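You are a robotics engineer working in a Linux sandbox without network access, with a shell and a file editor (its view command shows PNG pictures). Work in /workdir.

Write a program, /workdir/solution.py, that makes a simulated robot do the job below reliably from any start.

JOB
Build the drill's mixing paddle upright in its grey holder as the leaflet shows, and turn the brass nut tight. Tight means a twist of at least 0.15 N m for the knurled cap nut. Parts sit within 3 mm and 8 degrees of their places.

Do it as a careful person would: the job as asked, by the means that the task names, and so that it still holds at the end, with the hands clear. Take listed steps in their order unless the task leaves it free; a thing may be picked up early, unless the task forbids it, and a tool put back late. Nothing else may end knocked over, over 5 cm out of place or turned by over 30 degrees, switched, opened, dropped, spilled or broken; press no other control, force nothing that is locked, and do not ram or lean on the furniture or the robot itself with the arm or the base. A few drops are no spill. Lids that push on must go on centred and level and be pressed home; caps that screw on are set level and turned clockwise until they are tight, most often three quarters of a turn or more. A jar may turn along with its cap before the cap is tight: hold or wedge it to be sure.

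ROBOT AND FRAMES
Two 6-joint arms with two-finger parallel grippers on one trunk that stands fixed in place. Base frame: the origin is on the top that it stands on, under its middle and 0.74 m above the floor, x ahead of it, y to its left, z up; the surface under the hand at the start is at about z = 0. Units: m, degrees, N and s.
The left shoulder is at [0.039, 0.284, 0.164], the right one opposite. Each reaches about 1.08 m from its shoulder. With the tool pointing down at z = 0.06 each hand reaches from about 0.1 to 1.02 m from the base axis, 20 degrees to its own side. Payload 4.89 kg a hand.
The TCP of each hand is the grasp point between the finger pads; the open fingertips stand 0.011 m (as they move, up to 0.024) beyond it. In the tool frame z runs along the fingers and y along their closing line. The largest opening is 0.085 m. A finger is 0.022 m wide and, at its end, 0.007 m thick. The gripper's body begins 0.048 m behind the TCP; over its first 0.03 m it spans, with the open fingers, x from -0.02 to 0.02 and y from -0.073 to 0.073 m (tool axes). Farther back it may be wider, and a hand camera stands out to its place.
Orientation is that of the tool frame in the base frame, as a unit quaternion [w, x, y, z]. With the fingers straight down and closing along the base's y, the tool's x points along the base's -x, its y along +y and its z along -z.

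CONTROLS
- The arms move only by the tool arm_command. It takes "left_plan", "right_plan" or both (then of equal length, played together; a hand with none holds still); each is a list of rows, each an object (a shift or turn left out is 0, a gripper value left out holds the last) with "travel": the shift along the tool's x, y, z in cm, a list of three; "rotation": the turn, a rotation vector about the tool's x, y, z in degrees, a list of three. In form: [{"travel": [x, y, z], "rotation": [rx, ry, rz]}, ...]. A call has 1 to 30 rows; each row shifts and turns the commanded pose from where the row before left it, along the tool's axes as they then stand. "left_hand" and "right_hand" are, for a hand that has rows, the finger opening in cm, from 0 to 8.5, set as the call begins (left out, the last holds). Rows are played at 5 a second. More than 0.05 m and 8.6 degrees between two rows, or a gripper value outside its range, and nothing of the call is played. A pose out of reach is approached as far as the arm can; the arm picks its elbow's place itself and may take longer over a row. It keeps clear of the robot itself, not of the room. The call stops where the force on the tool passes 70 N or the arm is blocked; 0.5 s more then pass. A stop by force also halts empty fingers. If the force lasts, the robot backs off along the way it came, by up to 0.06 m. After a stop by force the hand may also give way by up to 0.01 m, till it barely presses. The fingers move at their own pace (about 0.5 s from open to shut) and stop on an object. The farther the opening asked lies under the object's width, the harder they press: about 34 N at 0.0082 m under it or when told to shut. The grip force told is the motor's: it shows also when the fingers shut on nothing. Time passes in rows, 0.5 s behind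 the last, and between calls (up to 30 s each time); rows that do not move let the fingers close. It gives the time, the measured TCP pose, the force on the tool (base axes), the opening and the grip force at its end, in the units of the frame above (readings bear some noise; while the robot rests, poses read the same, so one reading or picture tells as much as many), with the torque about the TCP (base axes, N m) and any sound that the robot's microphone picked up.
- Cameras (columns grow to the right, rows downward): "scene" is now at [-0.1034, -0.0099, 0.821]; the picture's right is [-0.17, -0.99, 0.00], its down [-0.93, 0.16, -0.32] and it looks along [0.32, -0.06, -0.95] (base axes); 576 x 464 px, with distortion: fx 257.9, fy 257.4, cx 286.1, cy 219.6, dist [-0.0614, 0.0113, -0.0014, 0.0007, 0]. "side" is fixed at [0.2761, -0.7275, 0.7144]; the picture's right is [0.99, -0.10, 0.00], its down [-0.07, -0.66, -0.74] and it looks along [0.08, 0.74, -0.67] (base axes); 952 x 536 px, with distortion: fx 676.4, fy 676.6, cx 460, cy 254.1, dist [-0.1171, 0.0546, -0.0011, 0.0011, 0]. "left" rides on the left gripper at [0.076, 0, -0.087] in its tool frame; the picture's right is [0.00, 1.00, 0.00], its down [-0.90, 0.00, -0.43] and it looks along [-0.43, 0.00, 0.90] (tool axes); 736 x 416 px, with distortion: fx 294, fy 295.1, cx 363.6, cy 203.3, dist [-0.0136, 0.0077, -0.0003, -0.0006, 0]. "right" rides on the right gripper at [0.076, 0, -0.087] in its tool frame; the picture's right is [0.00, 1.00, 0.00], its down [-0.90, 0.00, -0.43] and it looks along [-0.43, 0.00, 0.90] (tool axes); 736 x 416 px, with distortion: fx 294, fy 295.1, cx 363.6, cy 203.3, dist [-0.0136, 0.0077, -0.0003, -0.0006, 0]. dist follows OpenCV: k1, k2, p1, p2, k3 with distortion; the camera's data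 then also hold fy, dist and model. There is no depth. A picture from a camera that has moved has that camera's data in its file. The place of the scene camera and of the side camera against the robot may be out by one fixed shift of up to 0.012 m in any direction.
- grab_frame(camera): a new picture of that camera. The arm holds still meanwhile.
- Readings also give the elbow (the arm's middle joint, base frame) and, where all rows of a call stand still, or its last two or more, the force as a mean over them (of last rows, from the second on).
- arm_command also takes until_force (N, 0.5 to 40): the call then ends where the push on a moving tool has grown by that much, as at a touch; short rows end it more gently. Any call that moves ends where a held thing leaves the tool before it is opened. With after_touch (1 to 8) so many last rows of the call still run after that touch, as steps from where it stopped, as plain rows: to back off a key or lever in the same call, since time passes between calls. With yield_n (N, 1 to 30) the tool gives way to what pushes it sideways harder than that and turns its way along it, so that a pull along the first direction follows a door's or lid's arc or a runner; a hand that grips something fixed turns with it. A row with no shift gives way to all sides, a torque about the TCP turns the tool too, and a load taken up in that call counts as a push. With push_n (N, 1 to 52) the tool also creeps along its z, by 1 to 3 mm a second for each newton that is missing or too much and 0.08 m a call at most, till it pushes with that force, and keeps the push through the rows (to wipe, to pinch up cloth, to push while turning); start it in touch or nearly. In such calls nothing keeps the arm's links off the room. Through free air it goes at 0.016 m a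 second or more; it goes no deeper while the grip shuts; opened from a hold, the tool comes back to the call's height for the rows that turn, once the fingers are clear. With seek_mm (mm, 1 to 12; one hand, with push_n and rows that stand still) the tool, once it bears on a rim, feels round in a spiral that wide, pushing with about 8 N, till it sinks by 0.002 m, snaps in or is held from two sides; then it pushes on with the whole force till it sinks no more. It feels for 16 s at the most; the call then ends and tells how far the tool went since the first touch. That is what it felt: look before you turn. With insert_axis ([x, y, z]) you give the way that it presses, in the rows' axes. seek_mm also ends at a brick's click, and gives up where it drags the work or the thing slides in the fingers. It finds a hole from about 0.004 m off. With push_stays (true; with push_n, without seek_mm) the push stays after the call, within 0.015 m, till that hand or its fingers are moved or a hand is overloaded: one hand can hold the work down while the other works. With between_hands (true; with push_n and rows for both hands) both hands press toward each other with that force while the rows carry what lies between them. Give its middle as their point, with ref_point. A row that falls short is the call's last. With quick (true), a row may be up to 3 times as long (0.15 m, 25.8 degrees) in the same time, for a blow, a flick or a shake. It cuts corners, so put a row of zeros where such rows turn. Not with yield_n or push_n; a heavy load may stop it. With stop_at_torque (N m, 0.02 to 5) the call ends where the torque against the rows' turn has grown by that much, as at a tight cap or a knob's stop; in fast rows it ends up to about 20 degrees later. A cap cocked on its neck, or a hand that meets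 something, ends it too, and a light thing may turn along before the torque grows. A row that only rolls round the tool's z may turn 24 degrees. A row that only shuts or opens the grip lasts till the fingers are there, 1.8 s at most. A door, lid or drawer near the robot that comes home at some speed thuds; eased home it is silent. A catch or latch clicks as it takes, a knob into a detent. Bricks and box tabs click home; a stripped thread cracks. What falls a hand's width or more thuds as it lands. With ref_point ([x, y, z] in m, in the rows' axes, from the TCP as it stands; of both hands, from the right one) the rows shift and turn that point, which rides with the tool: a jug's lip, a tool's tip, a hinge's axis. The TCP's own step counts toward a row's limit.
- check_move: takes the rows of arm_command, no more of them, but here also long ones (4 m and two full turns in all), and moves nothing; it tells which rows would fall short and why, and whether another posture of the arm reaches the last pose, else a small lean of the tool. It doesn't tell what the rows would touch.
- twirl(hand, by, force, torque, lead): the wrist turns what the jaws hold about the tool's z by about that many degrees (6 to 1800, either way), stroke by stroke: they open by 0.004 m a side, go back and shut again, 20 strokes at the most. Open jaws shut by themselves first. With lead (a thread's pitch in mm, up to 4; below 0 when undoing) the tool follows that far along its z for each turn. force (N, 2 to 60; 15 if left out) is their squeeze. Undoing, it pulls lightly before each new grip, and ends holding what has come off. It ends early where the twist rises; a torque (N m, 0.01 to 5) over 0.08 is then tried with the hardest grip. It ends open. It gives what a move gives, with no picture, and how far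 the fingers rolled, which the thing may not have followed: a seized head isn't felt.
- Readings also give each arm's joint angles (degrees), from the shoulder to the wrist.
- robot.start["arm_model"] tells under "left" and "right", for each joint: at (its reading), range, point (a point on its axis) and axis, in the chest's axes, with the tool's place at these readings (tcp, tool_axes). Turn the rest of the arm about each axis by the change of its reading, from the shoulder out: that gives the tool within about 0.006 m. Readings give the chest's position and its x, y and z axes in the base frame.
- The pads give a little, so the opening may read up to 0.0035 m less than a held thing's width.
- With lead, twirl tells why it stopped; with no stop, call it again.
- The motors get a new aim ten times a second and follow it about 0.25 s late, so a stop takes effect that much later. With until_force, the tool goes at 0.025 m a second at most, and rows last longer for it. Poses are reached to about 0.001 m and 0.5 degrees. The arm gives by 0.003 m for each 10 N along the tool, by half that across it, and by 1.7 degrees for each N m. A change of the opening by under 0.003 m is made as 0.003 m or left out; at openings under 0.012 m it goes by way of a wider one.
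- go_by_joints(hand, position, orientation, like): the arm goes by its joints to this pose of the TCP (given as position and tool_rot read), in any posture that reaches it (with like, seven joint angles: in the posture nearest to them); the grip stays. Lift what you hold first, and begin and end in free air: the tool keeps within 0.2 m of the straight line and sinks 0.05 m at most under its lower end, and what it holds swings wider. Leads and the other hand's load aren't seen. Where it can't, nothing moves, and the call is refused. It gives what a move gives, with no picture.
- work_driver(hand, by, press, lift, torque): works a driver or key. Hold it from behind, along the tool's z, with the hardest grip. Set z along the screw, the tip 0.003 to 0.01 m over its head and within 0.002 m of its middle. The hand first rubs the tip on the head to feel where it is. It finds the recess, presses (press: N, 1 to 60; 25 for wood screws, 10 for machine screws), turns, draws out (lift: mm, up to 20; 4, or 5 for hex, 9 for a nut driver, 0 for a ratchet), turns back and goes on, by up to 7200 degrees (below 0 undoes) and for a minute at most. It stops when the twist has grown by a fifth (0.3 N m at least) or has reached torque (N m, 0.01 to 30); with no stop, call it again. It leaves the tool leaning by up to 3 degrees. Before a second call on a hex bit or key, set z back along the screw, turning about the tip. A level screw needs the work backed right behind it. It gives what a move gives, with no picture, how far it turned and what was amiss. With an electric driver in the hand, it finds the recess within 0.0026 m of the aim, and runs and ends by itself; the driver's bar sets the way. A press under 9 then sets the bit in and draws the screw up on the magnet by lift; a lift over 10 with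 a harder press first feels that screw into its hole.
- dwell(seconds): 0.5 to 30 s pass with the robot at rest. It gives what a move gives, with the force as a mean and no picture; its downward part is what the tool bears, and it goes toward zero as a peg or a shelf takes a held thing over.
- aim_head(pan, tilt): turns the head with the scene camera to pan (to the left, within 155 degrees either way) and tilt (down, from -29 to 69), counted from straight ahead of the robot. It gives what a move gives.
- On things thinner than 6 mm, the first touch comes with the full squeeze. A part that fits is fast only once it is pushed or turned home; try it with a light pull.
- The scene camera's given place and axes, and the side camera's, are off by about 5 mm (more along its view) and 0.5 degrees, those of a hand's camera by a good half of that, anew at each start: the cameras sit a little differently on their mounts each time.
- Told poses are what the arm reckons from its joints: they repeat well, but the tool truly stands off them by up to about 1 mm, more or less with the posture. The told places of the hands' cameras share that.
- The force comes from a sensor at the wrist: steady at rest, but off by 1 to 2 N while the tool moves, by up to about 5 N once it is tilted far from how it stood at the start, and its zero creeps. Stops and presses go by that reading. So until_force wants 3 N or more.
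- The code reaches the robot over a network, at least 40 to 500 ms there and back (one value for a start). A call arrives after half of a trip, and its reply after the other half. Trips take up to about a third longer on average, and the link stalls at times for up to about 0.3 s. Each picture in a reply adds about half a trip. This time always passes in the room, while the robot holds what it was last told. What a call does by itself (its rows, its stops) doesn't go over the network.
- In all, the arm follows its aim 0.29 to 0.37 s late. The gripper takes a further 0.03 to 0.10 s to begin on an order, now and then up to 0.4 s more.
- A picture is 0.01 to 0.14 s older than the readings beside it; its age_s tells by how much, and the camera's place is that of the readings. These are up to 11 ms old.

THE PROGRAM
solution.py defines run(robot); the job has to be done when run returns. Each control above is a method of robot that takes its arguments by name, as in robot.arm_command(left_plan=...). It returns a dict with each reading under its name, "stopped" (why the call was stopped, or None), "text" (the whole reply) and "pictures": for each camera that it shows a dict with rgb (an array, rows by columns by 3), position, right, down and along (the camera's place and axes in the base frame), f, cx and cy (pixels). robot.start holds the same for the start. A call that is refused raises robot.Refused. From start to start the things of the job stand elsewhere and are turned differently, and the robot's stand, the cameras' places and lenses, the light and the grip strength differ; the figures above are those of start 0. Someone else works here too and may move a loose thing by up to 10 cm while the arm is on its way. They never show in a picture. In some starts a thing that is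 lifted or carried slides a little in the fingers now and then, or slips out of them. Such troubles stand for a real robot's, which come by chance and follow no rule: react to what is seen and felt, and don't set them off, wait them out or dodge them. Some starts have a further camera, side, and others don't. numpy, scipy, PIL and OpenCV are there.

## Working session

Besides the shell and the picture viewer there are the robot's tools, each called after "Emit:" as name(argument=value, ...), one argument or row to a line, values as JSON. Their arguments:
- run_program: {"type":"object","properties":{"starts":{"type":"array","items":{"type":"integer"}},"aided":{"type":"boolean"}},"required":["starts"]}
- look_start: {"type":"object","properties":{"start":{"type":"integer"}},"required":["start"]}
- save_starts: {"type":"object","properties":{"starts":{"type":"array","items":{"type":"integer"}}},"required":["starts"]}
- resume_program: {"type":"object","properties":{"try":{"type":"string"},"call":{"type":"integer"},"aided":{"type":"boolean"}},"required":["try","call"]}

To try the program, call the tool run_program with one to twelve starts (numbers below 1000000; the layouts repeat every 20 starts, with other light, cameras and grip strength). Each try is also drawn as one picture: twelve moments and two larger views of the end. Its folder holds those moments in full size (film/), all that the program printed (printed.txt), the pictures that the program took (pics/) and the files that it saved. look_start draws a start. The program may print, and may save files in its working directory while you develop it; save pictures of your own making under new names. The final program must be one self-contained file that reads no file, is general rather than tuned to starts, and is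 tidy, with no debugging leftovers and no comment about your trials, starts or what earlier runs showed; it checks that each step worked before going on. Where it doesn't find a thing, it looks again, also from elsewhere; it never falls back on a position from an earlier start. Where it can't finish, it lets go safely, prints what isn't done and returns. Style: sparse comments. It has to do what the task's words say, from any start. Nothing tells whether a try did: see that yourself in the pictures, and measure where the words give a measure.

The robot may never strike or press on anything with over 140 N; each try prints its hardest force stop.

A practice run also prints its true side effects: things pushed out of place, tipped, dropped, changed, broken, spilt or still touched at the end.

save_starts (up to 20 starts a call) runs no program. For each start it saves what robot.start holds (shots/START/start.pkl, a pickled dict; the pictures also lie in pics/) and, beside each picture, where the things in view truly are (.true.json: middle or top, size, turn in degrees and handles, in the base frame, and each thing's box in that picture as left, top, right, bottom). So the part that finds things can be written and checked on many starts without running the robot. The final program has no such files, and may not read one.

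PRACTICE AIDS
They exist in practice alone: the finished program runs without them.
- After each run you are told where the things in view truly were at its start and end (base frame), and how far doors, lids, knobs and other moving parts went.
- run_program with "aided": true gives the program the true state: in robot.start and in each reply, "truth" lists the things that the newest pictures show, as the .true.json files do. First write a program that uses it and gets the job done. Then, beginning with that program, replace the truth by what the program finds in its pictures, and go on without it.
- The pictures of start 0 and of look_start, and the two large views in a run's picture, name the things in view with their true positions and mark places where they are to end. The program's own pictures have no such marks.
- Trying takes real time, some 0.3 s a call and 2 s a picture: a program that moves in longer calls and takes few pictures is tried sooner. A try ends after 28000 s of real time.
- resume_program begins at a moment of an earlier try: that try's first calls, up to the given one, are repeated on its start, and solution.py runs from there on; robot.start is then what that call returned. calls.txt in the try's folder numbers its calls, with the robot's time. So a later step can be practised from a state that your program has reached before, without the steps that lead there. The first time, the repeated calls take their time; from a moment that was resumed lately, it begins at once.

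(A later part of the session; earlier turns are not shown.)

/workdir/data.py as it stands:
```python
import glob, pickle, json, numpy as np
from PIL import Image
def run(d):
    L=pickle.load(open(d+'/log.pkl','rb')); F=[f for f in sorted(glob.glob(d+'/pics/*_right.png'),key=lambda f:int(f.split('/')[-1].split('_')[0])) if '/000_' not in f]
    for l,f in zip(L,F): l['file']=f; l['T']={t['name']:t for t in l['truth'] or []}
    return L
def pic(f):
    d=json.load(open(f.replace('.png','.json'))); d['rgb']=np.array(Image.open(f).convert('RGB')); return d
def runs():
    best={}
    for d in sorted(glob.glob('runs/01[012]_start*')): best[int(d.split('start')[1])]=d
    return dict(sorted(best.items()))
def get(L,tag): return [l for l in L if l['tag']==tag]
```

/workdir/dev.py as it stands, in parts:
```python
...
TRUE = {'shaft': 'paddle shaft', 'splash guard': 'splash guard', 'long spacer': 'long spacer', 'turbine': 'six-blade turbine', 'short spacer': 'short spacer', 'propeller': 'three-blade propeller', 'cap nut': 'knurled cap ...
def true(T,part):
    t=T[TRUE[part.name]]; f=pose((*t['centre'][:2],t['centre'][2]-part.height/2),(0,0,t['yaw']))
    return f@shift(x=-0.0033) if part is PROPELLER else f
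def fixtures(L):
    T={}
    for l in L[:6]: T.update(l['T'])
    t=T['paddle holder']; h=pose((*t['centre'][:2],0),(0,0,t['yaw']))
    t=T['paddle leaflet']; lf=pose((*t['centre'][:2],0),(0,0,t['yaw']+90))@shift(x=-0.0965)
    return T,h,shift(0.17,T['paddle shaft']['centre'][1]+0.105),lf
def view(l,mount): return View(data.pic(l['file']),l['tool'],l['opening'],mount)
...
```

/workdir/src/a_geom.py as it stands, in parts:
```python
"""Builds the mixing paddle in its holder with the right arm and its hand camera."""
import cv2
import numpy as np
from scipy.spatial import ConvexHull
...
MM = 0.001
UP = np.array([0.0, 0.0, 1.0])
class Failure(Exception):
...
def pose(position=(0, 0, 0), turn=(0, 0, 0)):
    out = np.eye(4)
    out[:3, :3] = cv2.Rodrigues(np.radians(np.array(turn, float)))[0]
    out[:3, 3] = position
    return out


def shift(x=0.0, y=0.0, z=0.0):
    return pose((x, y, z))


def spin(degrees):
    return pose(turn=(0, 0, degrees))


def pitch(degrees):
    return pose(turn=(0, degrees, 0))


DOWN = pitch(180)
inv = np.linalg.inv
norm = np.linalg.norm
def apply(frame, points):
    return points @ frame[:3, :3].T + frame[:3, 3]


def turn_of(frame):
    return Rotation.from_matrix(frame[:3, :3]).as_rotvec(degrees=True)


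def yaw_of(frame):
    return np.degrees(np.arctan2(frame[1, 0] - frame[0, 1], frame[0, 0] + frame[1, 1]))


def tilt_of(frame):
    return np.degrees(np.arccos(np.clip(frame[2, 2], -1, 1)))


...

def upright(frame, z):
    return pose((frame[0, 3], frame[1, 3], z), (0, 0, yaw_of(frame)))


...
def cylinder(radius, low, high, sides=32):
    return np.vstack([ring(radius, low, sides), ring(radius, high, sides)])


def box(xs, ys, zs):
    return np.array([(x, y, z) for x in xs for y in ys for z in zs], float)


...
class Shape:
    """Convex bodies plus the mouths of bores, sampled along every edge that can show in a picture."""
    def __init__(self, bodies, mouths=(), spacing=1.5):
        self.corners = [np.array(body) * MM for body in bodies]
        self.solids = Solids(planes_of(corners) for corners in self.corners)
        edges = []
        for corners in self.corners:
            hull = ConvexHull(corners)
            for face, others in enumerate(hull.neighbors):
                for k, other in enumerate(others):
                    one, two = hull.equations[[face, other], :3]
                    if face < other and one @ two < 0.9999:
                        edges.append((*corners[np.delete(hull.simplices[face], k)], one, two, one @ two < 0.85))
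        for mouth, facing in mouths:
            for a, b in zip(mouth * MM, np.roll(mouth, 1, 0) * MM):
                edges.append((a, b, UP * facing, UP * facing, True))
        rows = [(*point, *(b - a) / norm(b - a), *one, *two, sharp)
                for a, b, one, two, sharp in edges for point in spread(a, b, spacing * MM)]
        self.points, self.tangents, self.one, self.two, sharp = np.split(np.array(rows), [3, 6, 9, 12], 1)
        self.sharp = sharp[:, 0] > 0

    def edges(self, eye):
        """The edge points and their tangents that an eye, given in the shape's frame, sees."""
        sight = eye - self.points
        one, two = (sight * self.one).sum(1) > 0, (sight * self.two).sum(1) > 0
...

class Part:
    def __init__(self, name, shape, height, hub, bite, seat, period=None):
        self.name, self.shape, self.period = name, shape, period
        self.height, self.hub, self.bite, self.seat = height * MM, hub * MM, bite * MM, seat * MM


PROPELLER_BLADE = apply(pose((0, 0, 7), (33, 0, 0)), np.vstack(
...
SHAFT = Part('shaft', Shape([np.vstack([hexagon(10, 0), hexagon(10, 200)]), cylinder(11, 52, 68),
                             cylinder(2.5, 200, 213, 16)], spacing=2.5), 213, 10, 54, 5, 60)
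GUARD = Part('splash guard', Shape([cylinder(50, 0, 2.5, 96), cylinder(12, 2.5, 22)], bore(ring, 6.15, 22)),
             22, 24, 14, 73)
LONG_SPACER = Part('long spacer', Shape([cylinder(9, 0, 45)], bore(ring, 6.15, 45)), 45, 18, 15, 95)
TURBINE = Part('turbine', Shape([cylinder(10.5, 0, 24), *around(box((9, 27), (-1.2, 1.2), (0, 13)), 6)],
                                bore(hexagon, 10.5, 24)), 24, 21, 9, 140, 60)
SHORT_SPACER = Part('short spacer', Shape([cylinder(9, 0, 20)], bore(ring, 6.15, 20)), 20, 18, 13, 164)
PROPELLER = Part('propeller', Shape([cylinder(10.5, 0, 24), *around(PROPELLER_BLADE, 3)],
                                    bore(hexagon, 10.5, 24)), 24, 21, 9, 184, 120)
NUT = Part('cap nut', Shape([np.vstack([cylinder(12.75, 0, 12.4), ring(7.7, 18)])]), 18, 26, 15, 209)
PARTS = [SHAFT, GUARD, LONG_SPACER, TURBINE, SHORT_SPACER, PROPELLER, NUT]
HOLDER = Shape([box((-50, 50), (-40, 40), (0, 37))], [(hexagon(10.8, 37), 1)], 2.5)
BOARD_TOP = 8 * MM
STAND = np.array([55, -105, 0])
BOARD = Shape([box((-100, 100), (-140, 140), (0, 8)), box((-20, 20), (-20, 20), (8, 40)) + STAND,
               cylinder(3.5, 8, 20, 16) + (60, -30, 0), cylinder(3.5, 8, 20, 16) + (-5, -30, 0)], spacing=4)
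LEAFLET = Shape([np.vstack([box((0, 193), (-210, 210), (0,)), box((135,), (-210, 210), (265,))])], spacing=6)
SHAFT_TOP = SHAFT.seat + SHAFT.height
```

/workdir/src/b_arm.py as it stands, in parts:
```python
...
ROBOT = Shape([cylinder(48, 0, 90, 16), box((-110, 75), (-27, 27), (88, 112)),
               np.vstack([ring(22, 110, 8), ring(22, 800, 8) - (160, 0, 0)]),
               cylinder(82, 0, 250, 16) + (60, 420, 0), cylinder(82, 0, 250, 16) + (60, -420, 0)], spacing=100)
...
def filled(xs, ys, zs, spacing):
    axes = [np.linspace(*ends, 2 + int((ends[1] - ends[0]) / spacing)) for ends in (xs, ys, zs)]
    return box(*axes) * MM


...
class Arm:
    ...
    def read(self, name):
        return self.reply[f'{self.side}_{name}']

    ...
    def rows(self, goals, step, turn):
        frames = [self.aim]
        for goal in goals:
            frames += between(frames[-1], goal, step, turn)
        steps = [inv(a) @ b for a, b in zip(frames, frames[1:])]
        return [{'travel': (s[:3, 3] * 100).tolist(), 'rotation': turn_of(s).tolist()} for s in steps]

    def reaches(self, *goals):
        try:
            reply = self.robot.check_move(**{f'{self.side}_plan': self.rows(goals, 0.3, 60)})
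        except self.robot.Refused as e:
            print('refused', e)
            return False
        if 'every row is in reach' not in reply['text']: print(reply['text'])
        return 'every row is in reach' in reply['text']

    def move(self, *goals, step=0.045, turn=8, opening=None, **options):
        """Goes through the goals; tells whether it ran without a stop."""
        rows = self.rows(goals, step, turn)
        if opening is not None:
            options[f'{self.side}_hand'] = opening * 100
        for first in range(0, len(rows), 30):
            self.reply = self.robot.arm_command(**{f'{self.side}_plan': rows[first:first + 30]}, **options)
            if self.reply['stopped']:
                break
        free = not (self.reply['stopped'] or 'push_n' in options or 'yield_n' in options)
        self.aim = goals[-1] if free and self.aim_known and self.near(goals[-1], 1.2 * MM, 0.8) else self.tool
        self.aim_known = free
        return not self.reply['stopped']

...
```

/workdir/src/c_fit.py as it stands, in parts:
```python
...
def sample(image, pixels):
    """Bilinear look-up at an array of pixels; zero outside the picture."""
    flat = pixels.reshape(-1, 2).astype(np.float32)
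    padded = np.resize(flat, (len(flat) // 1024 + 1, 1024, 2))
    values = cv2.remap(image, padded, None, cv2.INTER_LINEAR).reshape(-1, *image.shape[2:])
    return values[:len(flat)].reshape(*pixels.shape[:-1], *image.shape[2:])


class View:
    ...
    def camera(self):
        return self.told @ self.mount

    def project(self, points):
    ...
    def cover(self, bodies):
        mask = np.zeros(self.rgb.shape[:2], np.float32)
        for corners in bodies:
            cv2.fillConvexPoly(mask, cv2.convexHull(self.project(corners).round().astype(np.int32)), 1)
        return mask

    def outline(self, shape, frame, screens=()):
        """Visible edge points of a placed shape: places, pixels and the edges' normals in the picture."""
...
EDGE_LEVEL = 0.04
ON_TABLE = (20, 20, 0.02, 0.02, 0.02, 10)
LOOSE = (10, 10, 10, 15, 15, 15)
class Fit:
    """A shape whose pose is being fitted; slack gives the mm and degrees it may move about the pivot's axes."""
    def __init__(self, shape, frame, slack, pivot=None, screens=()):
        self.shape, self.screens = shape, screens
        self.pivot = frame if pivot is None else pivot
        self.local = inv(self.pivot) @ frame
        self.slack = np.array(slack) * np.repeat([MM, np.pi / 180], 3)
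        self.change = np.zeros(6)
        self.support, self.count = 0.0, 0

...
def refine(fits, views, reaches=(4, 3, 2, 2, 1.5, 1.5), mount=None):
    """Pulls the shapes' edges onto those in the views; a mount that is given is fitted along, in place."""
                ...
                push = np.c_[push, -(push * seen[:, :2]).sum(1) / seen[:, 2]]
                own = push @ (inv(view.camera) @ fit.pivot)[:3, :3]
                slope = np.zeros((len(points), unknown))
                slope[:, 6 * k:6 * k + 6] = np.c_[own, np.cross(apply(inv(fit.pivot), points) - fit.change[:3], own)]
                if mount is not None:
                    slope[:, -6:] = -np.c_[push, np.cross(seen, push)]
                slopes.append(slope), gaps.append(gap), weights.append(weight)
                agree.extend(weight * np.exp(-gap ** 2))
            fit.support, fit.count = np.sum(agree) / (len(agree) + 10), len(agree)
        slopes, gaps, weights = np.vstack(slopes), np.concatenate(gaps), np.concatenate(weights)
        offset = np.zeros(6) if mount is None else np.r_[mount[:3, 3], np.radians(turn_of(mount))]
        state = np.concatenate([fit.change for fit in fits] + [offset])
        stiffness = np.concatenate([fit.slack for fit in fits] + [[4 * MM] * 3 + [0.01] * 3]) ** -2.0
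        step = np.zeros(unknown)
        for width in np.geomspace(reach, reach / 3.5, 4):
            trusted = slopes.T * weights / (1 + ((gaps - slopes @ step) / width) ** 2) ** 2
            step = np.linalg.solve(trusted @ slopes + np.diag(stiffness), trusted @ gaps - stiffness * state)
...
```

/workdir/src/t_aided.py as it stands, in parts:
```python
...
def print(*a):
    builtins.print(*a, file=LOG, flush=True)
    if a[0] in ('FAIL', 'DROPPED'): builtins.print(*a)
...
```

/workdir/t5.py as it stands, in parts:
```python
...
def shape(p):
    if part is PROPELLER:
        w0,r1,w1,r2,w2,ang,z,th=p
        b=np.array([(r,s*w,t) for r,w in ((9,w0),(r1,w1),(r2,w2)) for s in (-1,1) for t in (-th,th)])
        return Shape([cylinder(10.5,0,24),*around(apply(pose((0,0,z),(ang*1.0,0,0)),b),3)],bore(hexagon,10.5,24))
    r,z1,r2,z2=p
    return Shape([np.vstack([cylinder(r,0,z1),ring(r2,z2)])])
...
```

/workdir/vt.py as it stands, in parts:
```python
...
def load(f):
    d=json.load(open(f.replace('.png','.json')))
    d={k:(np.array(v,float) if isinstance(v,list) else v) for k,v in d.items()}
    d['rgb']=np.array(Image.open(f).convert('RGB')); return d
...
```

View /workdir/v/a.png

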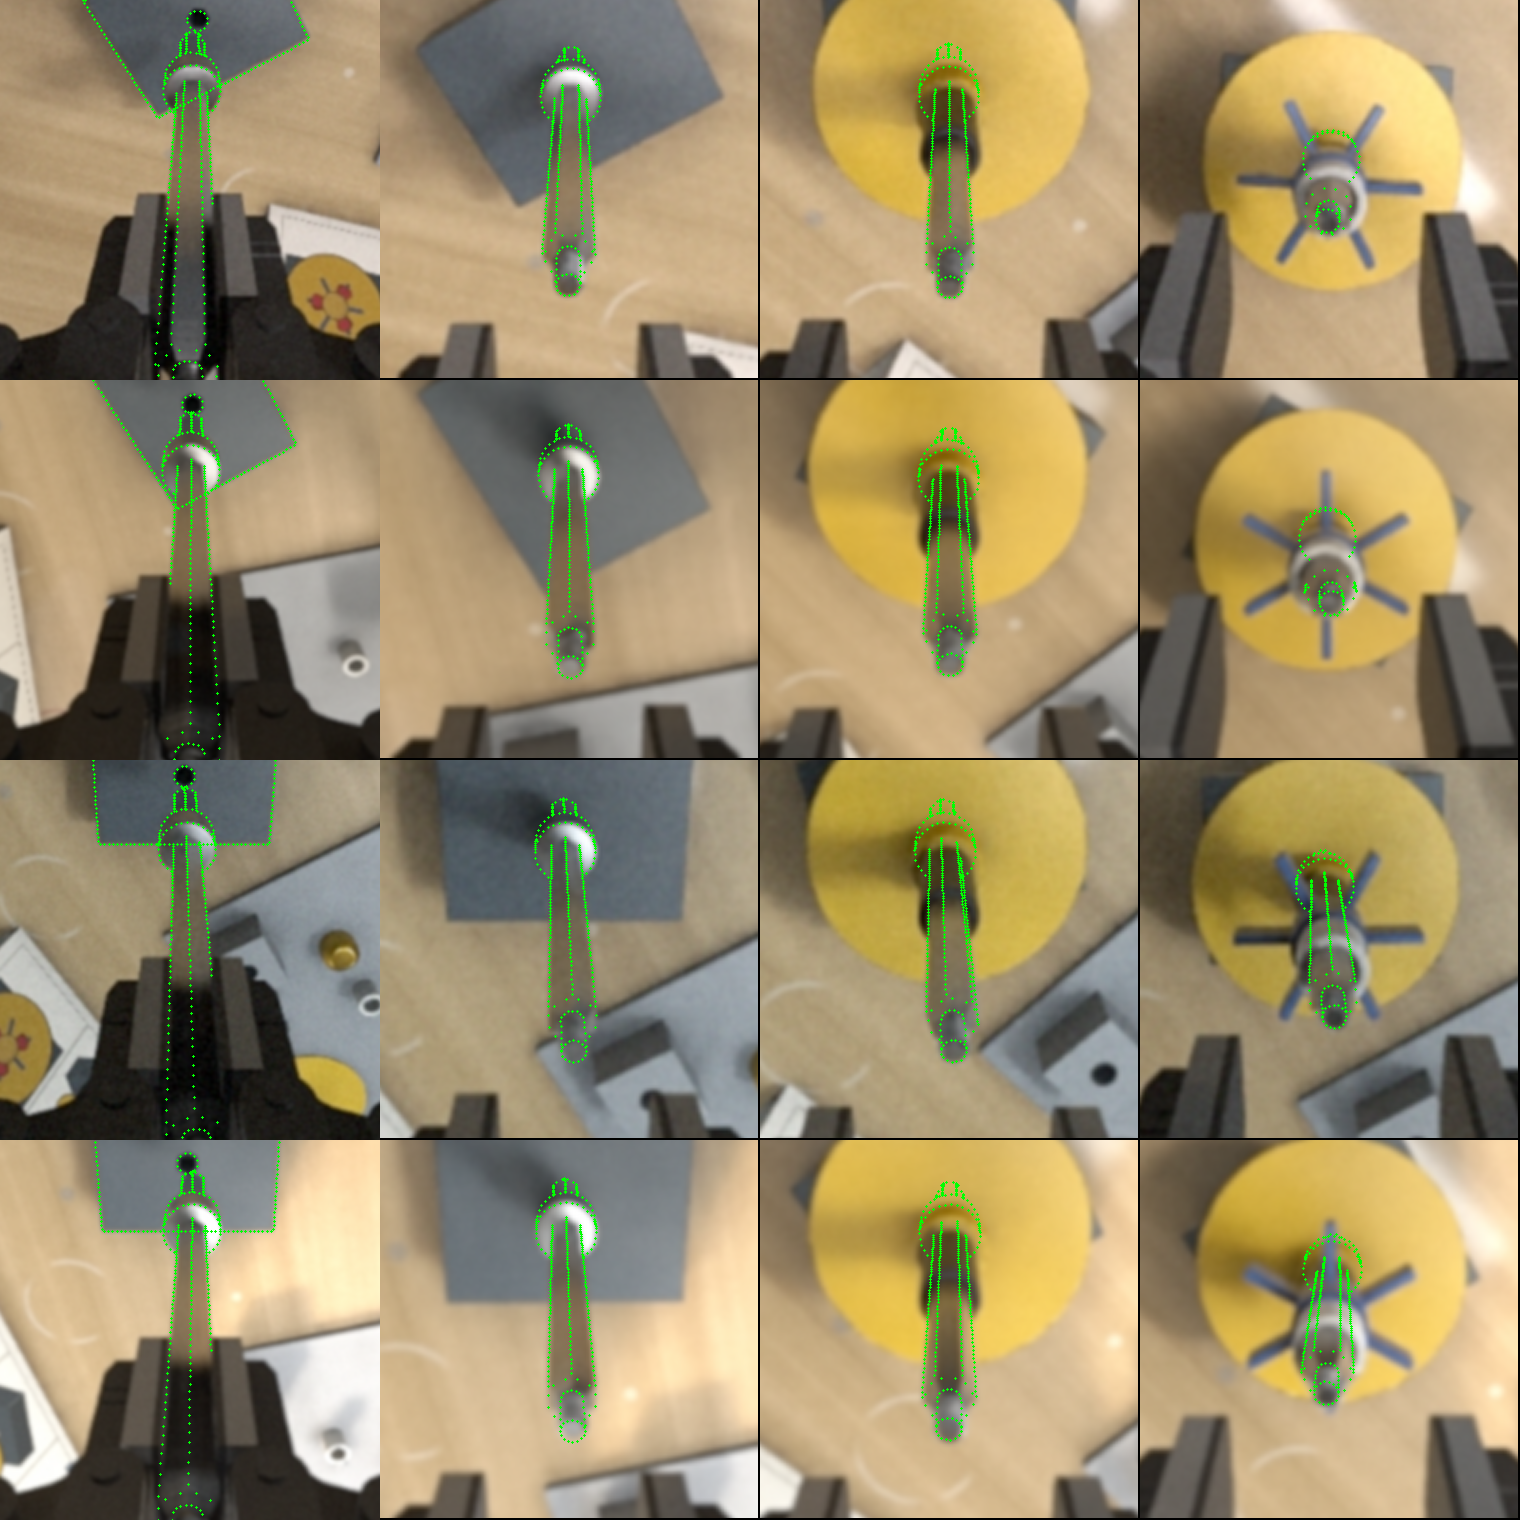

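```bash
cd /workdir && cat > t16.py <<'E'
from dev import *
import pickle
M=pickle.load(open('mounts.pkl','rb'))
for n,d in data.runs().items():
    L=data.run(d); T,h,b,lf=fixtures(L); V=[view(l,M[n]) for l in L[:6]]; out=[]
    for s in (0,180):
        f=h@spin(s); P=apply(f,box(np.arange(-30,31,2),(-40,),(9,18,27))*MM).reshape(-1,3,3)
        for v in V:
            e=apply(inv(f),v.camera[:3,3])-(0,-0.04,0.018); fa=-e[1]/norm(e)**2*(sample(v.clear,v.project(P)).min()>0.9)
            lo,mid,hi=sample(v.tint[...,2],v.project(P)).T
            if fa>0.5: out.append((round(fa,2),s,round(float(np.mean(mid-(lo+hi)/2)),2)))
    print(n,[tuple(map(float,o)) for o in sorted(out)[::-1]])
E
python3 t16.py; grep -n "twist at the wrist" -r runs/00*/calls.txt runs/00*/printed.txt | head -5 | cut -c1-900; sed -n 1,40p runs/012_start14/log.txt | cut -c1-330
```

```text
1 [(1.06, 0.0, 0.44), (0.79, 0.0, 0.17), (0.51, 0.0, 0.2)]
2 [(1.23, 180.0, 0.04), (0.79, 180.0, -0.08), (0.76, 180.0, -0.05)]
3 [(0.63, 180.0, -0.0)]
4 [(0.84, 180.0, -0.01), (0.73, 180.0, 0.0)]
5 [(1.19, 180.0, 0.03), (0.67, 180.0, 0.0), (0.6, 180.0, -0.04)]
6 [(0.91, 0.0, 0.54)]
7 [(0.88, 0.0, 0.35), (0.74, 180.0, -0.02)]
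8 [(0.74, 0.0, 0.15), (0.55, 0.0, 0.23)]
9 [(0.95, 180.0, 0.02)]
10 [(0.55, 0.0, 0.43)]
11 [(0.54, 180.0, 0.04)]
12 [(0.81, 0.0, 0.52)]
13 [(1.12, 180.0, 0.04), (1.08, 180.0, -0.01), (0.74, 180.0, -0.01)]
14 [(1.14, 180.0, 0.04), (0.76, 180.0, 0.03), (0.56, 180.0, -0.04), (0.51, 180.0, -0.02)]
15 [(1.24, 0.0, 0.57), (1.06, 0.0, 0.59), (0.94, 0.0, 0.34), (0.85, 0.0, 0.28)]
16 [(1.21, 180.0, 0.01), (0.81, 180.0, 0.01), (0.63, 180.0, -0.02)]
runs/009_start0/printed.txt:7:twirl t 425.5 [ 0.2071 -0.2101  0.233 ] err [-0.8  0.9 -7. ] [ -1.   -0.3 -15.2] F [0.1, 0.4, -0.6] M [-0.07, 0.05, 0.01] op 0.0388 0.0 ['fingers rolled: 9.0', 'strokes: 2', 'stopped: the twist at the wrist rose to the torque asked for']
runs/009_start0/printed.txt:9:twirl t 440.1 [ 0.2068 -0.2102  0.233 ] err [-1.1  0.8 -7. ] [ -0.7  -0.2 -37.6] F [0.3, 0.6, 0.0] M [-0.1, 0.05, 0.0] op 0.0396 0.0 ['fingers rolled: 18.0', 'strokes: 2', 'stopped: the twist at the wrist rose to the torque asked for']
runs/009_start0/printed.txt:11:twirl t 453.7 [ 0.2066 -0.2101  0.2332] err [-1.3  0.9 -6.8] [ -0.4  -0.3 -42.7] F [-0.3, 0.5, -0.6] M [-0.09, -0.03, 0.01] op 0.0388 0.1 ['fingers rolled: 1.0', 'strokes: 2', 'stopped: the twist at the wrist rose to the torque asked for']
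surveyed t 30.7 [ 0.2395 -0.1196  0.2804] F [-0.3, 0.0, -0.1] M [0.0, -0.04, -0.01] op 0.0851 []
plan shaft clear 0.096 yaw 60 lean 0
down t 42.7 [ 0.2249 -0.0295  0.1895] F [0.0, 0.0, -0.2] M [0.01, -0.01, 0.02] op 0.0261 []
shut t 44.5 [ 0.2248 -0.0295  0.1897] F [-0.1, -0.1, 0.3] M [0.03, -0.01, 0.01] op 0.0099 []
lifted t 46.8 [ 0.2246 -0.03    0.2302] F [-0.4, 0.0, -2.1] M [-0.01, -0.08, -0.01] op 0.0099 []
   held shaft offset [ 0.3  1.1 -0.5] yaw -0.0 tilt 0
over t 49.3 [ 0.2227 -0.1897  0.2569] F [-0.2, 0.6, -1.9] M [-0.09, -0.03, 0.01] op 0.0099 []
   held shaft offset [-0.8  1.   2.2] yaw 0.1 tilt 0
in t 55.3 [ 0.2233 -0.1902  0.1894] F [-0.6, 0.5, -1.8] M [0.04, 0.03, 0.01] op 0.0099 ["stopped in row 11 (right hand): the force on the tool changed by as much as was asked; the commanded pose now lies on the row's line, as far along as the tool got"]
   bottom 0.0050 {'name': 'paddle shaft', 'centre': [0.224, -0.191, 0.112], 'size': [0.022, 0.022, 0.213], 'yaw': -88.0, 'tilt': 0, 'foot_top_z': [0.005, 0.218]}
open t 57.2 [ 0.2234 -0.1901  0.1896] F [-0.1, 0.3, 0.2] M [-0.06, -0.03, 0.01] op 0.0244 []
   after {'name': 'paddle shaft', 'centre': [0.224, -0.191, 0.111], 'size': [0.022, 0.022, 0.213], 'yaw': -88.0, 'tilt': 0, 'foot_top_z': [0.005, 0.218]} {'name': 'paddle shaft', 'centre': [0.224, -0.191, 0.111], 'size': [0.022, 0.022, 0.213], 'yaw': -88.0, 'tilt': 0, 'foot_top_z': [0.005, 0.218]}
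plan splash guard clear 0.054 yaw 50 lean 0
down t 68.0 [0.2399 0.1386 0.0385] F [0.2, -0.1, -0.3] M [0.01, 0.01, 0.02] op 0.0403 []
shut t 69.5 [0.2399 0.1386 0.0386] F [0.2, 0.2, 0.3] M [0.01, 0.01, 0.01] op 0.0241 []
lifted t 71.6 [0.24   0.1381 0.0787] F [-0.2, 0.2, -0.4] M [-0.04, -0.03, -0.01] op 0.0241 []
   held splash guard offset [-0.3  0.4  0.1] yaw 1.0 tilt 0
over t 75.8 [ 0.2236 -0.1899  0.2679] F [-0.3, 0.2, -0.8] M [-0.05, -0.03, 0.02] op 0.0241 []
   held splash guard offset [-0.6  0.1 -0.7] yaw 4.9 tilt 0
in t 83.3 [ 0.2238 -0.1909  0.176 ] F [-0.5, 0.1, -0.4] M [-0.03, -0.09, 0.02] op 0.0241 []
   bottom 0.1461 {'name': 'splash guard', 'centre': [0.224, -0.191, 0.157], 'size': [0.1, 0.1, 0.022], 'yaw': 18.0, 'tilt': 0, 'foot_top_z': [0.146, 0.168]}
open t 85.2 [ 0.2237 -0.1909  0.176 ] F [-0.2, 0.2, -0.1] M [-0.05, -0.05, 0.01] op 0.0376 []
   after {'name': 'splash guard', 'centre': [0.224, -0.191, 0.084], 'size': [0.1, 0.1, 0.022], 'yaw': 19.0, 'tilt': 0, 'foot_top_z': [0.073, 0.095]} {'name': 'paddle shaft', 'centre': [0.224, -0.191, 0.111], 'size': [0.022, 0.022, 0.213], 'yaw': -88.0, 'tilt': 0, 'foot_top_z': [0.005, 0.218]}
plan long spacer clear 0.020 yaw 48 lean 12
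down t 95.9 [0.2677 0.0203 0.0645] F [-0.1, 1.0, 0.5] M [-0.16, -0.02, 0.02] op 0.0337 []
shut t 97.4 [0.2677 0.0203 0.0645] F [0.1, 1.0, 0.7] M [-0.17, 0.0, 0.02] op 0.0182 []
lifted t 99.7 [0.2673 0.0198 0.1039] F [0.3, 0.9, -0.2] M [-0.17, 0.04, -0.01] op 0.0182 []
   held long spacer offset [ 0.  -0.6  0.4] yaw 1.0 tilt 0
FAIL the right arm did not get where it was sent
fail t 102.6 [ 0.2429 -0.1015  0.2944] F [-0.5, 1.0, -0.1] M [-0.17, -0.04, 0.02] op 0.0 ['heard: thud', 'stopped in row 9 (right hand): the held thing left the tool; the commanded pose is now the measured one']
```

```bash
cd /workdir && python3 - <<'E'
s=open('src/a_geom.py').read()
s=s.replace('import cv2\n','import heapq\nfrom itertools import islice, product\n\nimport cv2\n')
s=s.replace("Shape([cylinder(50, 0, 2.5, 96), cylinder(12, 2.5, 22)]","Shape([cylinder(12, 2.5, 22), cylinder(50, 0, 2.5, 96)]")
s=s.replace('''class Part:
    def __init__''','''class Part:
    """The shape's first body is the hub, gripped over bite from its top; seat is its foot's height when built in."""

    def __init__''')
s=s.replace('''        self.sharp = sharp[:, 0] > 0
''','''        self.sharp = sharp[:, 0] > 0

    def hulls(self, frame):
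        return [apply(frame, corners) for corners in self.corners]
''')
s=s.replace("""BOARD_TOP = 8 * MM
STAND = np.array([55, -105, 0])
BOARD = Shape([box((-100, 100), (-140, 140), (0, 8)), box((-20, 20), (-20, 20), (8, 40)) + STAND,""",
"""BOARD_TOP = 8 * MM
STAND = pose((0.055, -0.105, BOARD_TOP), (0, 0, 90))
BOARD = Shape([box((-100, 100), (-140, 140), (0, 8)), box((35, 75), (-125, -85), (8, 40)),""")
s=s.replace("SHAFT_TOP = SHAFT.seat + SHAFT.height\n","HOLDER_TOP, SHAFT_TOP = 37 * MM, SHAFT.seat + SHAFT.height\n")
s=s.replace('''def upright(''','''def differ(one, two, distance, angle):
    change = inv(one) @ two
    return norm(change[:3, 3]) > distance or norm(turn_of(change)) > angle


def upright(''')
open('src/a_geom.py','w').write(s)

s=open('src/b_arm.py').read()
a=s.index('    def reaches(');b=s.index('    def move(')
s=s[:a]+'''    def reaches(self, *goals):
        try:
            reply = self.robot.check_move(**{f'{self.side}_plan': self.rows(goals, 0.3, 60)})
        except self.robot.Refused:
            return False
        return 'every row is in reach' in reply['text']

'''+s[b:]
a=s.index('        free = not (self.reply');
s=s[:a]+'''        free = not (self.reply['stopped'] or 'push_n' in options)
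        arrived = free and self.aim_known and not differ(goals[-1], self.tool, 1.2 * MM, 0.8)
        self.aim, self.aim_known = goals[-1] if arrived else self.tool, free
        return not self.reply['stopped']

    def go(self, *goals, **options):
        if not self.move(*goals, **options) or differ(goals[-1], self.tool, 8 * MM, 4):
            raise Failure(f'the {self.side} arm was held up: {self.reply["stopped"] or "out of reach"}')

    def settle(self, goal):
        self.go(goal)
        for _ in range(2):
            if differ(goal, self.tool, 0.7 * MM, 0.5):
                self.aim = self.tool
                self.go(goal)

    def fingers(self, opening):
        self.move(self.aim, self.aim, opening=opening)

    def holds(self, part):
        return -3.5 * MM < self.read('opening') - part.hub < 2.5 * MM

    def twirl(self, **options):
        self.reply = self.robot.twirl(hand=self.side, **options)
        self.aim, self.aim_known = self.tool, False
        return self.reply['text']
'''
open('src/b_arm.py','w').write(s)
s=open('src/c_fit.py').read()
s=s.replace("self.support, self.count = 0.0, 0","self.support = 0.0").replace("fit.support, fit.count = np.sum(agree) / (len(agree) + 10), len(agree)","fit.support = np.sum(agree) / (len(agree) + 10)")
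open('src/c_fit.py','w').write(s)
E
cat > src/d_find.py <<'E'

# ---------------------------------------------------------------- finding things

CELL = 2 * MM
GROUND = np.stack(np.meshgrid(np.arange(-0.05, 0.52, CELL), np.arange(-0.5, 0.5, CELL), indexing='ij'), -1)
COARSE_TO_FINE = (8, 6, 4, 3, 2, 1.5, 1.5)
CONVINCING = 0.4


def ramp(values, zero, one):
    return np.clip((values - zero) / (one - zero), 0, 1).astype(np.float32)


def usual_tint(views, points):
    pixels = [view.project(points) for view in views]
    return np.median(np.vstack([sample(view.tint, at)[sample(view.clear, at) > 0.99]
                                for view, at in zip(views, pixels)]), 0)


def likeness(part, view, white):
    """How well each pixel has the part's colour; white is the tint of the grey board."""
    red, blue, light = np.moveaxis(view.tint - white, 2, 0)
    if part in (GUARD, NUT):
        return ramp(blue, -0.45, -0.6) * ramp(red, 0.5, 0.4)
    if part is PROPELLER:
        return ramp(red, 0.3, 0.45) * ramp(blue, -0.5, -0.3)
    if part is TURBINE:
        return ramp(blue - red, 0.15, 0.35)
    if part is LONG_SPACER:
        return ramp(np.hypot(red, blue), 0.4, 0.25) * ramp(light, -0.55, -0.9)
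    return ramp(np.hypot(red, blue), 0.3, 0.2) * ramp(light, -1.2, -0.8)


def highlights(view):
    disc = cv2.getStructuringElement(cv2.MORPH_ELLIPSE, (13, 13))
    return ramp(cv2.morphologyEx(view.tint[..., 2], cv2.MORPH_TOPHAT, disc), 0.06, 0.3)


def overhead(views, images, z, hidden=()):
    """The mean of the views' images on the level z, as a map over GROUND."""
    points = np.dstack([GROUND, np.full(GROUND.shape[:2], z)])
    total, count = 0, 0
    for view, image in zip(views, images):
        pixels, clear = view.project(points), view.clear * (1 - view.cover(hidden))
        total, count = total + sample(image * clear, pixels), count + sample(clear, pixels)
    return (total / (count + 0.5)).astype(np.float32)


def blobs(image, inner, outer):
    band = outer & ~inner
    return cv2.filter2D(image, -1, inner / inner.sum() - band / band.sum(), borderType=cv2.BORDER_CONSTANT)


def peaks(scores, count, apart):
    scores = scores.copy()
    for _ in range(count):
        cell = np.unravel_index(scores.argmax(), scores.shape)
        yield cell
        scores[norm(GROUND - GROUND[cell], axis=2) < apart] = -np.inf


def rectangles(image, inner, outer, yaws, count):
    """Poses at which a map is full in the inner rectangle and empty round it; both are (xs, ys) in mm."""
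    half = int(norm(np.abs(outer).max(1)) * MM / CELL)
    span = np.arange(-half, half + 1) * CELL / MM
    cells = box(span, span, (0,)).reshape(len(span), -1, 3)
    scores = []
    for yaw in yaws:
        local = apply(spin(-yaw), cells)[..., :2]
        masks = [((local > np.min(sides, 1)) & (local < np.max(sides, 1))).all(2) for sides in (inner, outer)]
        scores.append(blobs(image, *masks))
    return [shift(*GROUND[cell]) @ spin(yaws[np.argmax([score[cell] for score in scores])])
            for cell in peaks(np.max(scores, 0), count, 0.04)]


def sweep(shape, frames, views, reach=10):
    """Slides each pose about by up to reach mm; gives them back at their best places, the best first."""
    shifts, scored = filled((-reach, reach), (-reach, reach), (0, 0), 1.5)[::2], []
    for frame in frames:
        hits, count = np.zeros(len(shifts)), 20
        for view in views:
            points, _, normals = view.outline(shape, frame)
            every = slice(None, None, len(points) // 60 + 1)
            pixels = view.project(points[every] + shifts[:, None])
            contrast = (view.contrast(pixels, normals[every]) / (sample(view.level, pixels) + 1)) ** 2
            hits, count = hits + (contrast / (contrast + EDGE_LEVEL ** 2)).sum(1), count + pixels.shape[1]
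        scored.append((hits.max() / count, shift(*shifts[hits.argmax()]) @ frame))
    return [frame for _, frame in sorted(scored, key=lambda entry: -entry[0])]


def best_fit(shape, frames, views, slack, reaches=COARSE_TO_FINE, **options):
    fits = [refine([Fit(shape, frame, slack, **options)], views, reaches) for frame in frames]
    return max(fits, key=lambda fit: fit.support)


def centred(tool, frame):
    """The part's pose as the closing pads leave it: its axis in the plane midway between them."""
    held = inv(tool) @ frame
    lean = np.cross(held[:3, 2], held[:3, 2] * (1, 0, 1))
    held[:3, :3] = pose(turn=np.degrees(lean))[:3, :3] @ held[:3, :3]
    held[1, 3] = 0
    return tool @ held


def fit_held(part, frame, view):
    """Between the pads a part can slide, pitch and twist, but not move along their closing line."""
    pivot = frame @ spin(yaw_of(inv(frame) @ view.tool @ DOWN)) @ shift(z=part.height - part.bite / 2)
    twisted = [frame @ spin(twist) for twist in range(0, 1 if part is SHAFT else part.period or 1, 12)]
    twist = 1 if part is SHAFT else 15
    steady = best_fit(part.shape, twisted, [view], (0.5, 0.4, 0.5, 0.2, 0.7, twist), (4, 3, 2, 1.5), pivot=pivot)
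    slid = best_fit(part.shape, [start @ shift(z=slip) for start in twisted for slip in (0, -0.004)], [view],
                    (3, 0.4, 3, 0.2, 5, twist), pivot=pivot)
    return steady if steady.support > 0.92 * slid.support else slid


class Scene:
    """Where everything was last seen."""

    def __init__(self, views, mount):
        self.where, self.built = {}, []
        self.table = usual_tint(views, filled((0, 330), (-450, 450), (0, 0), 10))
        low = self.off_colour(views, BOARD_TOP / 2)
        [frame] = rectangles(low, ((-100, 100), (-140, 140)), ((-115, 115), (-155, 155)), range(0, 180, 3), 1)
        board = best_fit(BOARD, [frame, frame @ spin(180)], views, ON_TABLE)
        frames = rectangles(low, ((0, 30), (-210, 210)), ((-20, 30), (-260, 260)), range(-45, 46, 2), 1)
        leaflet = best_fit(LEAFLET, frames, views, ON_TABLE)
        holder = self.search_holder(views)
        refine([board, holder], views, COARSE_TO_FINE, mount)
        if board.support < 0.3 or leaflet.support < 0.2 or holder.support < 0.5:
            raise Failure('the board, the leaflet or the holder was not found')
        self.board, self.leaflet, self.holder = board.frame, leaflet.frame, holder.frame
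        self.white = usual_tint(views, apply(self.board, filled((-90, 90), (-130, 130), (8, 8), 10)))
        self.where[SHAFT] = self.board @ STAND
        for part in (GUARD, TURBINE, PROPELLER, NUT, LONG_SPACER, SHORT_SPACER):
            self.search(part, views)

    def off_colour(self, views, z):
        return overhead(views, [ramp(norm(view.tint[..., :2] - self.table[:2], axis=2), 0.12, 0.25)
                                for view in views], z)

    def things(self, *but):
        fixed = [(ROBOT, np.eye(4)), (LEAFLET, self.leaflet), (HOLDER, self.holder)]
        return fixed + [(part.shape, frame) for part, frame in self.where.items() if part not in but]

    def bodies(self, *but):
        """Everything that stands up from the table and the board."""
        placed = [body for shape, frame in self.things(*but) for body in shape.solids.placed(frame)]
        return placed + BOARD.solids.placed(self.board)[1:]

    def floor(self):
        return [np.array([[0.0, 0, 1, 0]]), BOARD.solids.placed(self.board)[0]]

    def off_board(self, points):
        return (abs(apply(inv(self.board), points)[..., :2]) - (0.1, 0.14)).max(-1)

    # the holder and what is built in it

    def stack(self):
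        bodies = [hull / MM for part in self.built if part.period is None or part is SHAFT
                  for hull in part.shape.hulls(shift(z=part.seat))]
        return Shape([HOLDER.corners[0] / MM, *bodies], spacing=2.5) if bodies else HOLDER

    def search_holder(self, views):
        frames = rectangles(self.off_colour(views, 0.025), ((-50, 50), (-40, 40)), ((-70, 70), (-60, 60)),
                            range(0, 180, 5), 3)
        if GUARD in self.built:
            frames = sweep(self.stack(), [frame @ spin(yaw) for frame in frames for yaw in range(0, 180, 10)], views)
        return best_fit(self.stack(), frames[:3], views, ON_TABLE)

    def move_holder(self, frame):
        for part in self.built:
            self.where[part] = frame @ inv(self.holder) @ self.where[part]
        self.holder = frame

    def track_holder(self, views, screens=()):
        blades = [body for part in self.built if part in (TURBINE, PROPELLER)
                  for body in part.shape.solids.placed(self.where[part])]
        slack = (5, 5, 0.02, 0.02, 0.02, 0.2 if GUARD in self.built else 2)
        fit = best_fit(self.stack(), [self.holder], views, slack, screens=[*screens, *blades])
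        if fit.support > 0.3:
            self.move_holder(fit.frame)
        return fit.support > 0.3

    def read_label(self, views):
        """Turns the holder's frame so that its lettered face is at -y; tells whether a long face was seen well."""
        sights = []
        for turn, view in product((0, 180), views):
            face = self.holder @ spin(turn) @ shift(y=-0.04, z=0.018)
            pixels = view.project(apply(face, box(range(-30, 31, 2), (0,), (-9, 0, 9)) * MM)).reshape(-1, 3, 2)
            eye = apply(inv(face), view.camera[:3, 3])
            below, middle, above = sample(view.tint[..., 2], pixels).mean(0)
            lettered = middle - (below + above) / 2 > 0.09
            sights.append((-eye[1] / (eye @ eye) * sample(view.clear, pixels).min(), turn + 180 * (not lettered)))
        quality, turn = max(sights)
        if quality > 0.5:
            self.holder = self.holder @ spin(turn)
        return quality > 0.5

    def fit_built(self, part, frame, views):
        fit = best_fit(part.shape, [frame @ spin(twist) for twist in ((0, -10, 10) if part.period else (0,))], views,
                       (0.5, 0.5, 4, 0.3, 0.3, 10), (6, 4, 3, 2, 1.5), screens=self.bodies(part))
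        return fit if self.merit(part, fit, views) > 0.3 else None

    # loose parts

    def merit(self, part, fit, views):
        """Edge support, less where the shape does not have the part's colour."""
        if part is SHAFT:
            return fit.support
        covers = [view.cover(part.shape.hulls(fit.frame)) * view.clear for view in views]
        coloured = sum((cover * likeness(part, view, self.white)).sum() for cover, view in zip(covers, views))
        return fit.support * min(1, 2 * coloured / (sum(map(np.sum, covers)) + 1))

    def rested(self, part, frame):
        corners = np.vstack(part.shape.hulls(frame))
        return shift(z=((self.off_board(corners) < 0) * BOARD_TOP - corners[:, 2]).max()) @ frame

    def levels(self, part, frame):
        off = self.off_board(frame[:3, 3])
        return [0, BOARD_TOP] if abs(off) < part.radius + 2 * MM else [BOARD_TOP * (off < 0)]

    def settled(self, part, frames, views):
        """A free fit, or an upright one where that explains the pictures about as well."""
        screens = self.bodies(part)[len(ROBOT.corners):-2]
        free = best_fit(part.shape, frames, views, LOOSE, (6, 4, 3, 2, 1.5, 1.5), screens=screens)
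        if tilt_of(free.frame) > 25:
            return free
        levels = self.levels(part, free.frame)
        top = free.frame @ shift(z=part.height)
        level = best_fit(part.shape, [upright(top, z) for z in levels], views, ON_TABLE, (4, 3, 2, 1.5), screens=screens)
        return level if level.support > (0.92 if len(levels) > 1 else 0.75) * free.support else free

    def track(self, part, views):
        """Looks for the part where it was; tells whether it is still there."""
        if part is SHAFT and tilt_of(self.where[part]) < 5:
            fit = best_fit(part.shape, [self.where[part]], views, (0.5, 0.5, 0.1, 0.5, 0.5, 0.1),
                           screens=self.bodies(part))
        else:
            fit = self.settled(part, [self.where[part]], views)
        found = self.merit(part, fit, views) > (0.3 if part is SHAFT else CONVINCING)
        if found:
            self.where[part] = fit.frame
        return found

    def spots(self, part, views):
        images = [likeness(part, view, self.white) for view in views]
        if part is SHORT_SPACER:
            images = [image * highlights(view) for image, view in zip(images, views)]
        hidden = [hull for shape, frame in self.things(part) for hull in shape.hulls(frame)]
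        votes = overhead(views, images, 0.02, hidden + BOARD.hulls(self.board)[1:2])
        span = np.arange(-32, 33) * CELL
        distance = np.hypot(span, span[:, None])
        scores = blobs(votes, distance < 0.9 * part.radius, distance < part.radius + 0.014)
        return [shift(*GROUND[cell]) for cell in peaks(scores, 6, 0.02) if scores[cell] > 0.03]

    def search(self, part, views, fallen=False):
        """Looks for the part everywhere, upright or fallen over; tells whether it was found."""
        best = (CONVINCING, None)
        for spot in self.spots(part, views)[:3 if fallen else 6]:
            twists = range(0, part.period or 1, 20 if fallen else 10)
            if fallen:
                frames = [self.rested(part, spot @ spin(yaw) @ pitch(tilt) @ spin(twist) @ shift(z=-part.height / 2))
                          for yaw, tilt, twist in product(range(0, 360, 20), range(30, 181, 30), twists)]
            else:
                frames = [spot @ shift(z=z) @ spin(twist) for z, twist in product(self.levels(part, spot), twists)]
            nearest = sorted(views, key=lambda view: -sample(view.clear, view.project(spot[None, :3, 3]))[0]
                             / norm(view.camera[:3, 3] - spot[:3, 3]))[:3 if fallen else 6]
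            fit = self.settled(part, sweep(part.shape, frames, nearest)[:6 if fallen else 2], views)
            best = max(best, (self.merit(part, fit, views), fit), key=lambda entry: entry[0])
            if best[0] > 0.55:
                break
        if best[1]:
            self.where[part] = best[1].frame
        return best[1] is not None
E
python3 - <<'E'
s=open('/workdir/src/a_geom.py').read()
s=s.replace("height * MM, hub * MM, bite * MM, seat * MM\n","height * MM, hub * MM, bite * MM, seat * MM\n        self.radius = norm(np.vstack(shape.corners)[:, :2], axis=1).max()\n")
open('/workdir/src/a_geom.py','w').write(s)
E
cat > t17.py <<'E'
from dev import *
for n,d in data.runs().items():
    L=data.run(d); T,h,b,lf=fixtures(L); mount=np.eye(4); V=[view(l,mount) for l in L[:6]]; t=time.time()
    S=Scene(V,mount); ok=S.read_label(V); out='%d %.1fs label %s %.1f '%(n,time.time()-t,ok,yaw_of(inv(h)@S.holder))
    for part in PARTS[1:]:
        c=UP*part.height/2; out+=' %.1f/%.0f'%(norm(apply(S.where[part],c)-apply(true(T,part),c))*1000,tilt_of(S.where[part])-T[TRUE[part.name]]['tilt']) if part in S.where else ' MISS'
    out+=' | seat'
    for part in PARTS[:6]:
        ll=data.get(L,part.name+':after')
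        if not ll: break
        l=ll[-1]; v=view(l,mount); w=true(l['T'],part); f=S.fit_built(part,S.holder@shift(z=part.seat)@spin(round(yaw_of(inv(S.holder)@w)/60)*60),[v])
        out+=' %.1f(%.2f)'%((f.frame[2,3]-w[2,3])*1000,S.merit(part,f,[v])) if f else ' NO'
        S.built.append(part); S.where[part]=S.holder@shift(z=part.seat)@spin(yaw_of(inv(S.holder)@w))
        h0=S.holder; out+='[%s %.1f]'%(int(S.track_holder([v])),norm((S.holder-h0)[:2,3])*1000)
    print(out)
E
python3 t17.py
```

```text
1 3.9s label True 0.1  0.2/0 0.8/0 0.1/0 0.4/0 0.5/0 0.4/0 | seat -1.0(0.54)[1 0.8] -1.2(0.71)[1 0.3] NO[1 0.3] -0.5(0.48)[1 0.2] 0.0(0.47)[1 0.2] -1.0(0.73)[1 0.3]
2 3.7s label True 0.2  0.9/0 0.7/0 1.4/0 1.3/0 1.3/0 1.5/0 | seat -0.2(0.68)[1 0.2] 0.3(0.74)[1 0.0] NO[1 0.2] -0.0(0.50)[1 0.3] 1.4(0.56)[1 0.5] 0.1(0.68)[1 0.4]
3 3.6s label True 0.4  0.8/1 0.5/0 0.6/0 0.5/0 0.2/0 0.6/0 | seat -1.0(0.64)[1 0.2] -0.3(0.73)[1 0.5] NO[1 0.3]
4 3.8s label True -0.3  1.1/0 0.5/0 0.4/0 0.6/0 0.5/0 0.6/0 | seat -0.1(0.53)[1 0.4] 0.6(0.68)[1 0.2] NO[1 0.1] 0.1(0.41)[1 0.1] -0.4(0.53)[1 0.6] -0.8(0.70)[1 0.4]
5 4.9s label True 0.3  0.8/0 0.7/0 0.3/0 0.6/0 0.8/0 0.9/0 | seat -0.9(0.68)[1 0.2] 0.6(0.69)[1 0.1] NO[1 0.5] -0.4(0.41)[1 0.3]
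6 3.8s label True 0.3  1.2/0 1.2/0 1.1/0 0.3/0 0.8/0 1.1/0 | seat 0.1(0.54)[1 0.9] 0.0(0.70)[1 0.9] NO[1 0.5] 0.6(0.40)[1 0.6] -0.9(0.56)[1 0.4] -1.1(0.68)[1 0.7]
7 3.8s label True 0.4  1.2/0 0.6/0 1.3/-1 0.7/0 0.6/0 0.9/0 | seat -0.2(0.60)[1 0.2] -0.4(0.74)[1 0.3] NO[1 0.4] -0.7(0.48)[1 0.3] -1.6(0.54)[1 0.4] -0.1(0.75)[1 0.2]
8 4.1s label True -0.4  2.3/0 0.9/0 2.8/-0 1.2/0 0.5/0 1.1/0 | seat -1.0(0.60)[1 0.4] 0.8(0.72)[1 0.2] NO[1 0.4]
9 3.9s label True 0.5  0.9/0 0.6/0 1.8/-1 0.3/0 0.2/0 0.6/0 | seat 0.6(0.56)[1 0.2] -0.5(0.72)[1 1.0] NO[1 0.0] 0.5(0.52)[1 0.1] 0.4(0.63)[1 0.4] -2.3(0.67)[1 1.2]
10 3.6s label True 0.5  0.3/0 0.6/0 0.2/0 0.3/0 0.5/0 0.3/0 | seat -0.3(0.69)[1 0.2] -0.8(0.73)[1 0.5] NO[1 0.2] 0.3(0.49)[1 0.4] 0.7(0.61)[1 0.3] -0.3(0.71)[1 0.2]
11 3.5s label True -0.4  1.0/0 0.7/0 1.2/-1 1.3/0 1.3/0 1.7/0 | seat -0.3(0.64)[1 0.4] 0.2(0.68)[1 0.4] NO[1 0.0] 0.4(0.40)[1 0.2] -0.8(0.54)[1 0.1] 0.7(0.68)[1 0.3]
12 3.6s label True 0.5  0.7/0 1.0/0 0.4/0 0.7/0 0.6/0 0.6/0 | seat -0.6(0.68)[1 0.2] -0.9(0.68)[1 0.2] NO[1 0.3] -1.0(0.44)[1 0.4] -1.5(0.65)[1 0.2] -0.0(0.72)[1 0.6]
13 5.0s label True -0.0  0.4/0 0.5/0 0.4/0 0.2/0 0.1/0 0.6/0 | seat 0.1(0.61)[1 0.8] -0.1(0.71)[1 0.9] NO[1 0.2] -0.7(0.59)[1 0.4] 0.4(0.71)[1 0.4] -0.2(0.68)[1 0.1]
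14 4.0s label True -0.3  0.7/0 0.7/0 0.3/0 0.3/0 0.2/0 0.5/0 | seat -0.9(0.61)[1 0.6] -0.8(0.76)[1 0.5]
15 4.7s label True 0.1  0.9/0 1.2/0 0.4/0 0.4/0 0.6/0 1.2/0 | seat 1.4(0.57)[1 0.9] 0.5(0.71)[1 0.3] NO[1 0.1] 0.3(0.46)[1 0.5] 1.1(0.62)[1 0.1] 0.2(0.73)[1 0.2]
16 3.6s label True -0.2  1.8/0 1.0/0 1.7/0 0.5/0 0.7/0 0.9/0 | seat -0.7(0.71)[1 0.2] 1.0(0.74)[1 0.8] NO[1 0.3] 0.2(0.50)[1 0.1] -1.6(0.64)[1 0.6] 0.7(0.68)[1 0.6]
```

```bash
cd /workdir && cat > t18.py <<'E'
from dev import *
import pickle
M=pickle.load(open('mounts.pkl','rb')); R={}
for n,d in data.runs().items():
    L=data.run(d); T,h,b,lf=fixtures(L); mount=np.eye(4); V=[view(l,mount) for l in L[:6]]
    S=Scene(V,mount); S.read_label(V); prev=V[1]
    for part in PARTS[:6]:
        ll=data.get(L,part.name+':after')
        if not ll: break
        l=ll[-1]; v=view(l,mount); w=true(l['T'],part); fr=S.holder@shift(z=part.seat)@spin(round(yaw_of(inv(S.holder)@w)/60)*60); row=[]
        for vv in (v,prev):
            fit = best_fit(part.shape, [fr @ spin(twist) for twist in ((0, -10, 10) if part.period else (0,))], [vv],(0.5, 0.5, 4, 0.3, 0.3, 10), (6, 4, 3, 2, 1.5), screens=S.bodies(part))
            row+=[fit.support,S.merit(part,fit,[vv]),abs(fit.change[2])*1000]
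        R.setdefault(part.name,[]).append(row)
        S.built.append(part); S.where[part]=S.holder@shift(z=part.seat)@spin(yaw_of(inv(S.holder)@w)); S.track_holder([v]); prev=v
for k,a in R.items(): a=np.array(a); print(k,'present min',a[:,:2].min(0),'absent max',a[:,3:5].max(0),'absent dz',np.sort(a[:,5])[:3])
E
python3 t18.py
```

```text
shaft present min [0.53 0.53] absent max [0.09 0.09] absent dz [0.13 0.43 0.65]
splash guard present min [0.68 0.68] absent max [0.25 0.  ] absent dz [0.06 0.24 0.76]
long spacer present min [0.61 0.08] absent max [0.17 0.  ] absent dz [4.61 4.91 5.02]
turbine present min [0.6 0.4] absent max [0.13 0.  ] absent dz [0.04 0.23 0.69]
short spacer present min [0.47 0.47] absent max [0.3  0.23] absent dz [1.08 1.66 2.62]
propeller present min [0.67 0.67] absent max [0.27 0.  ] absent dz [0.21 0.55 0.7 ]
```

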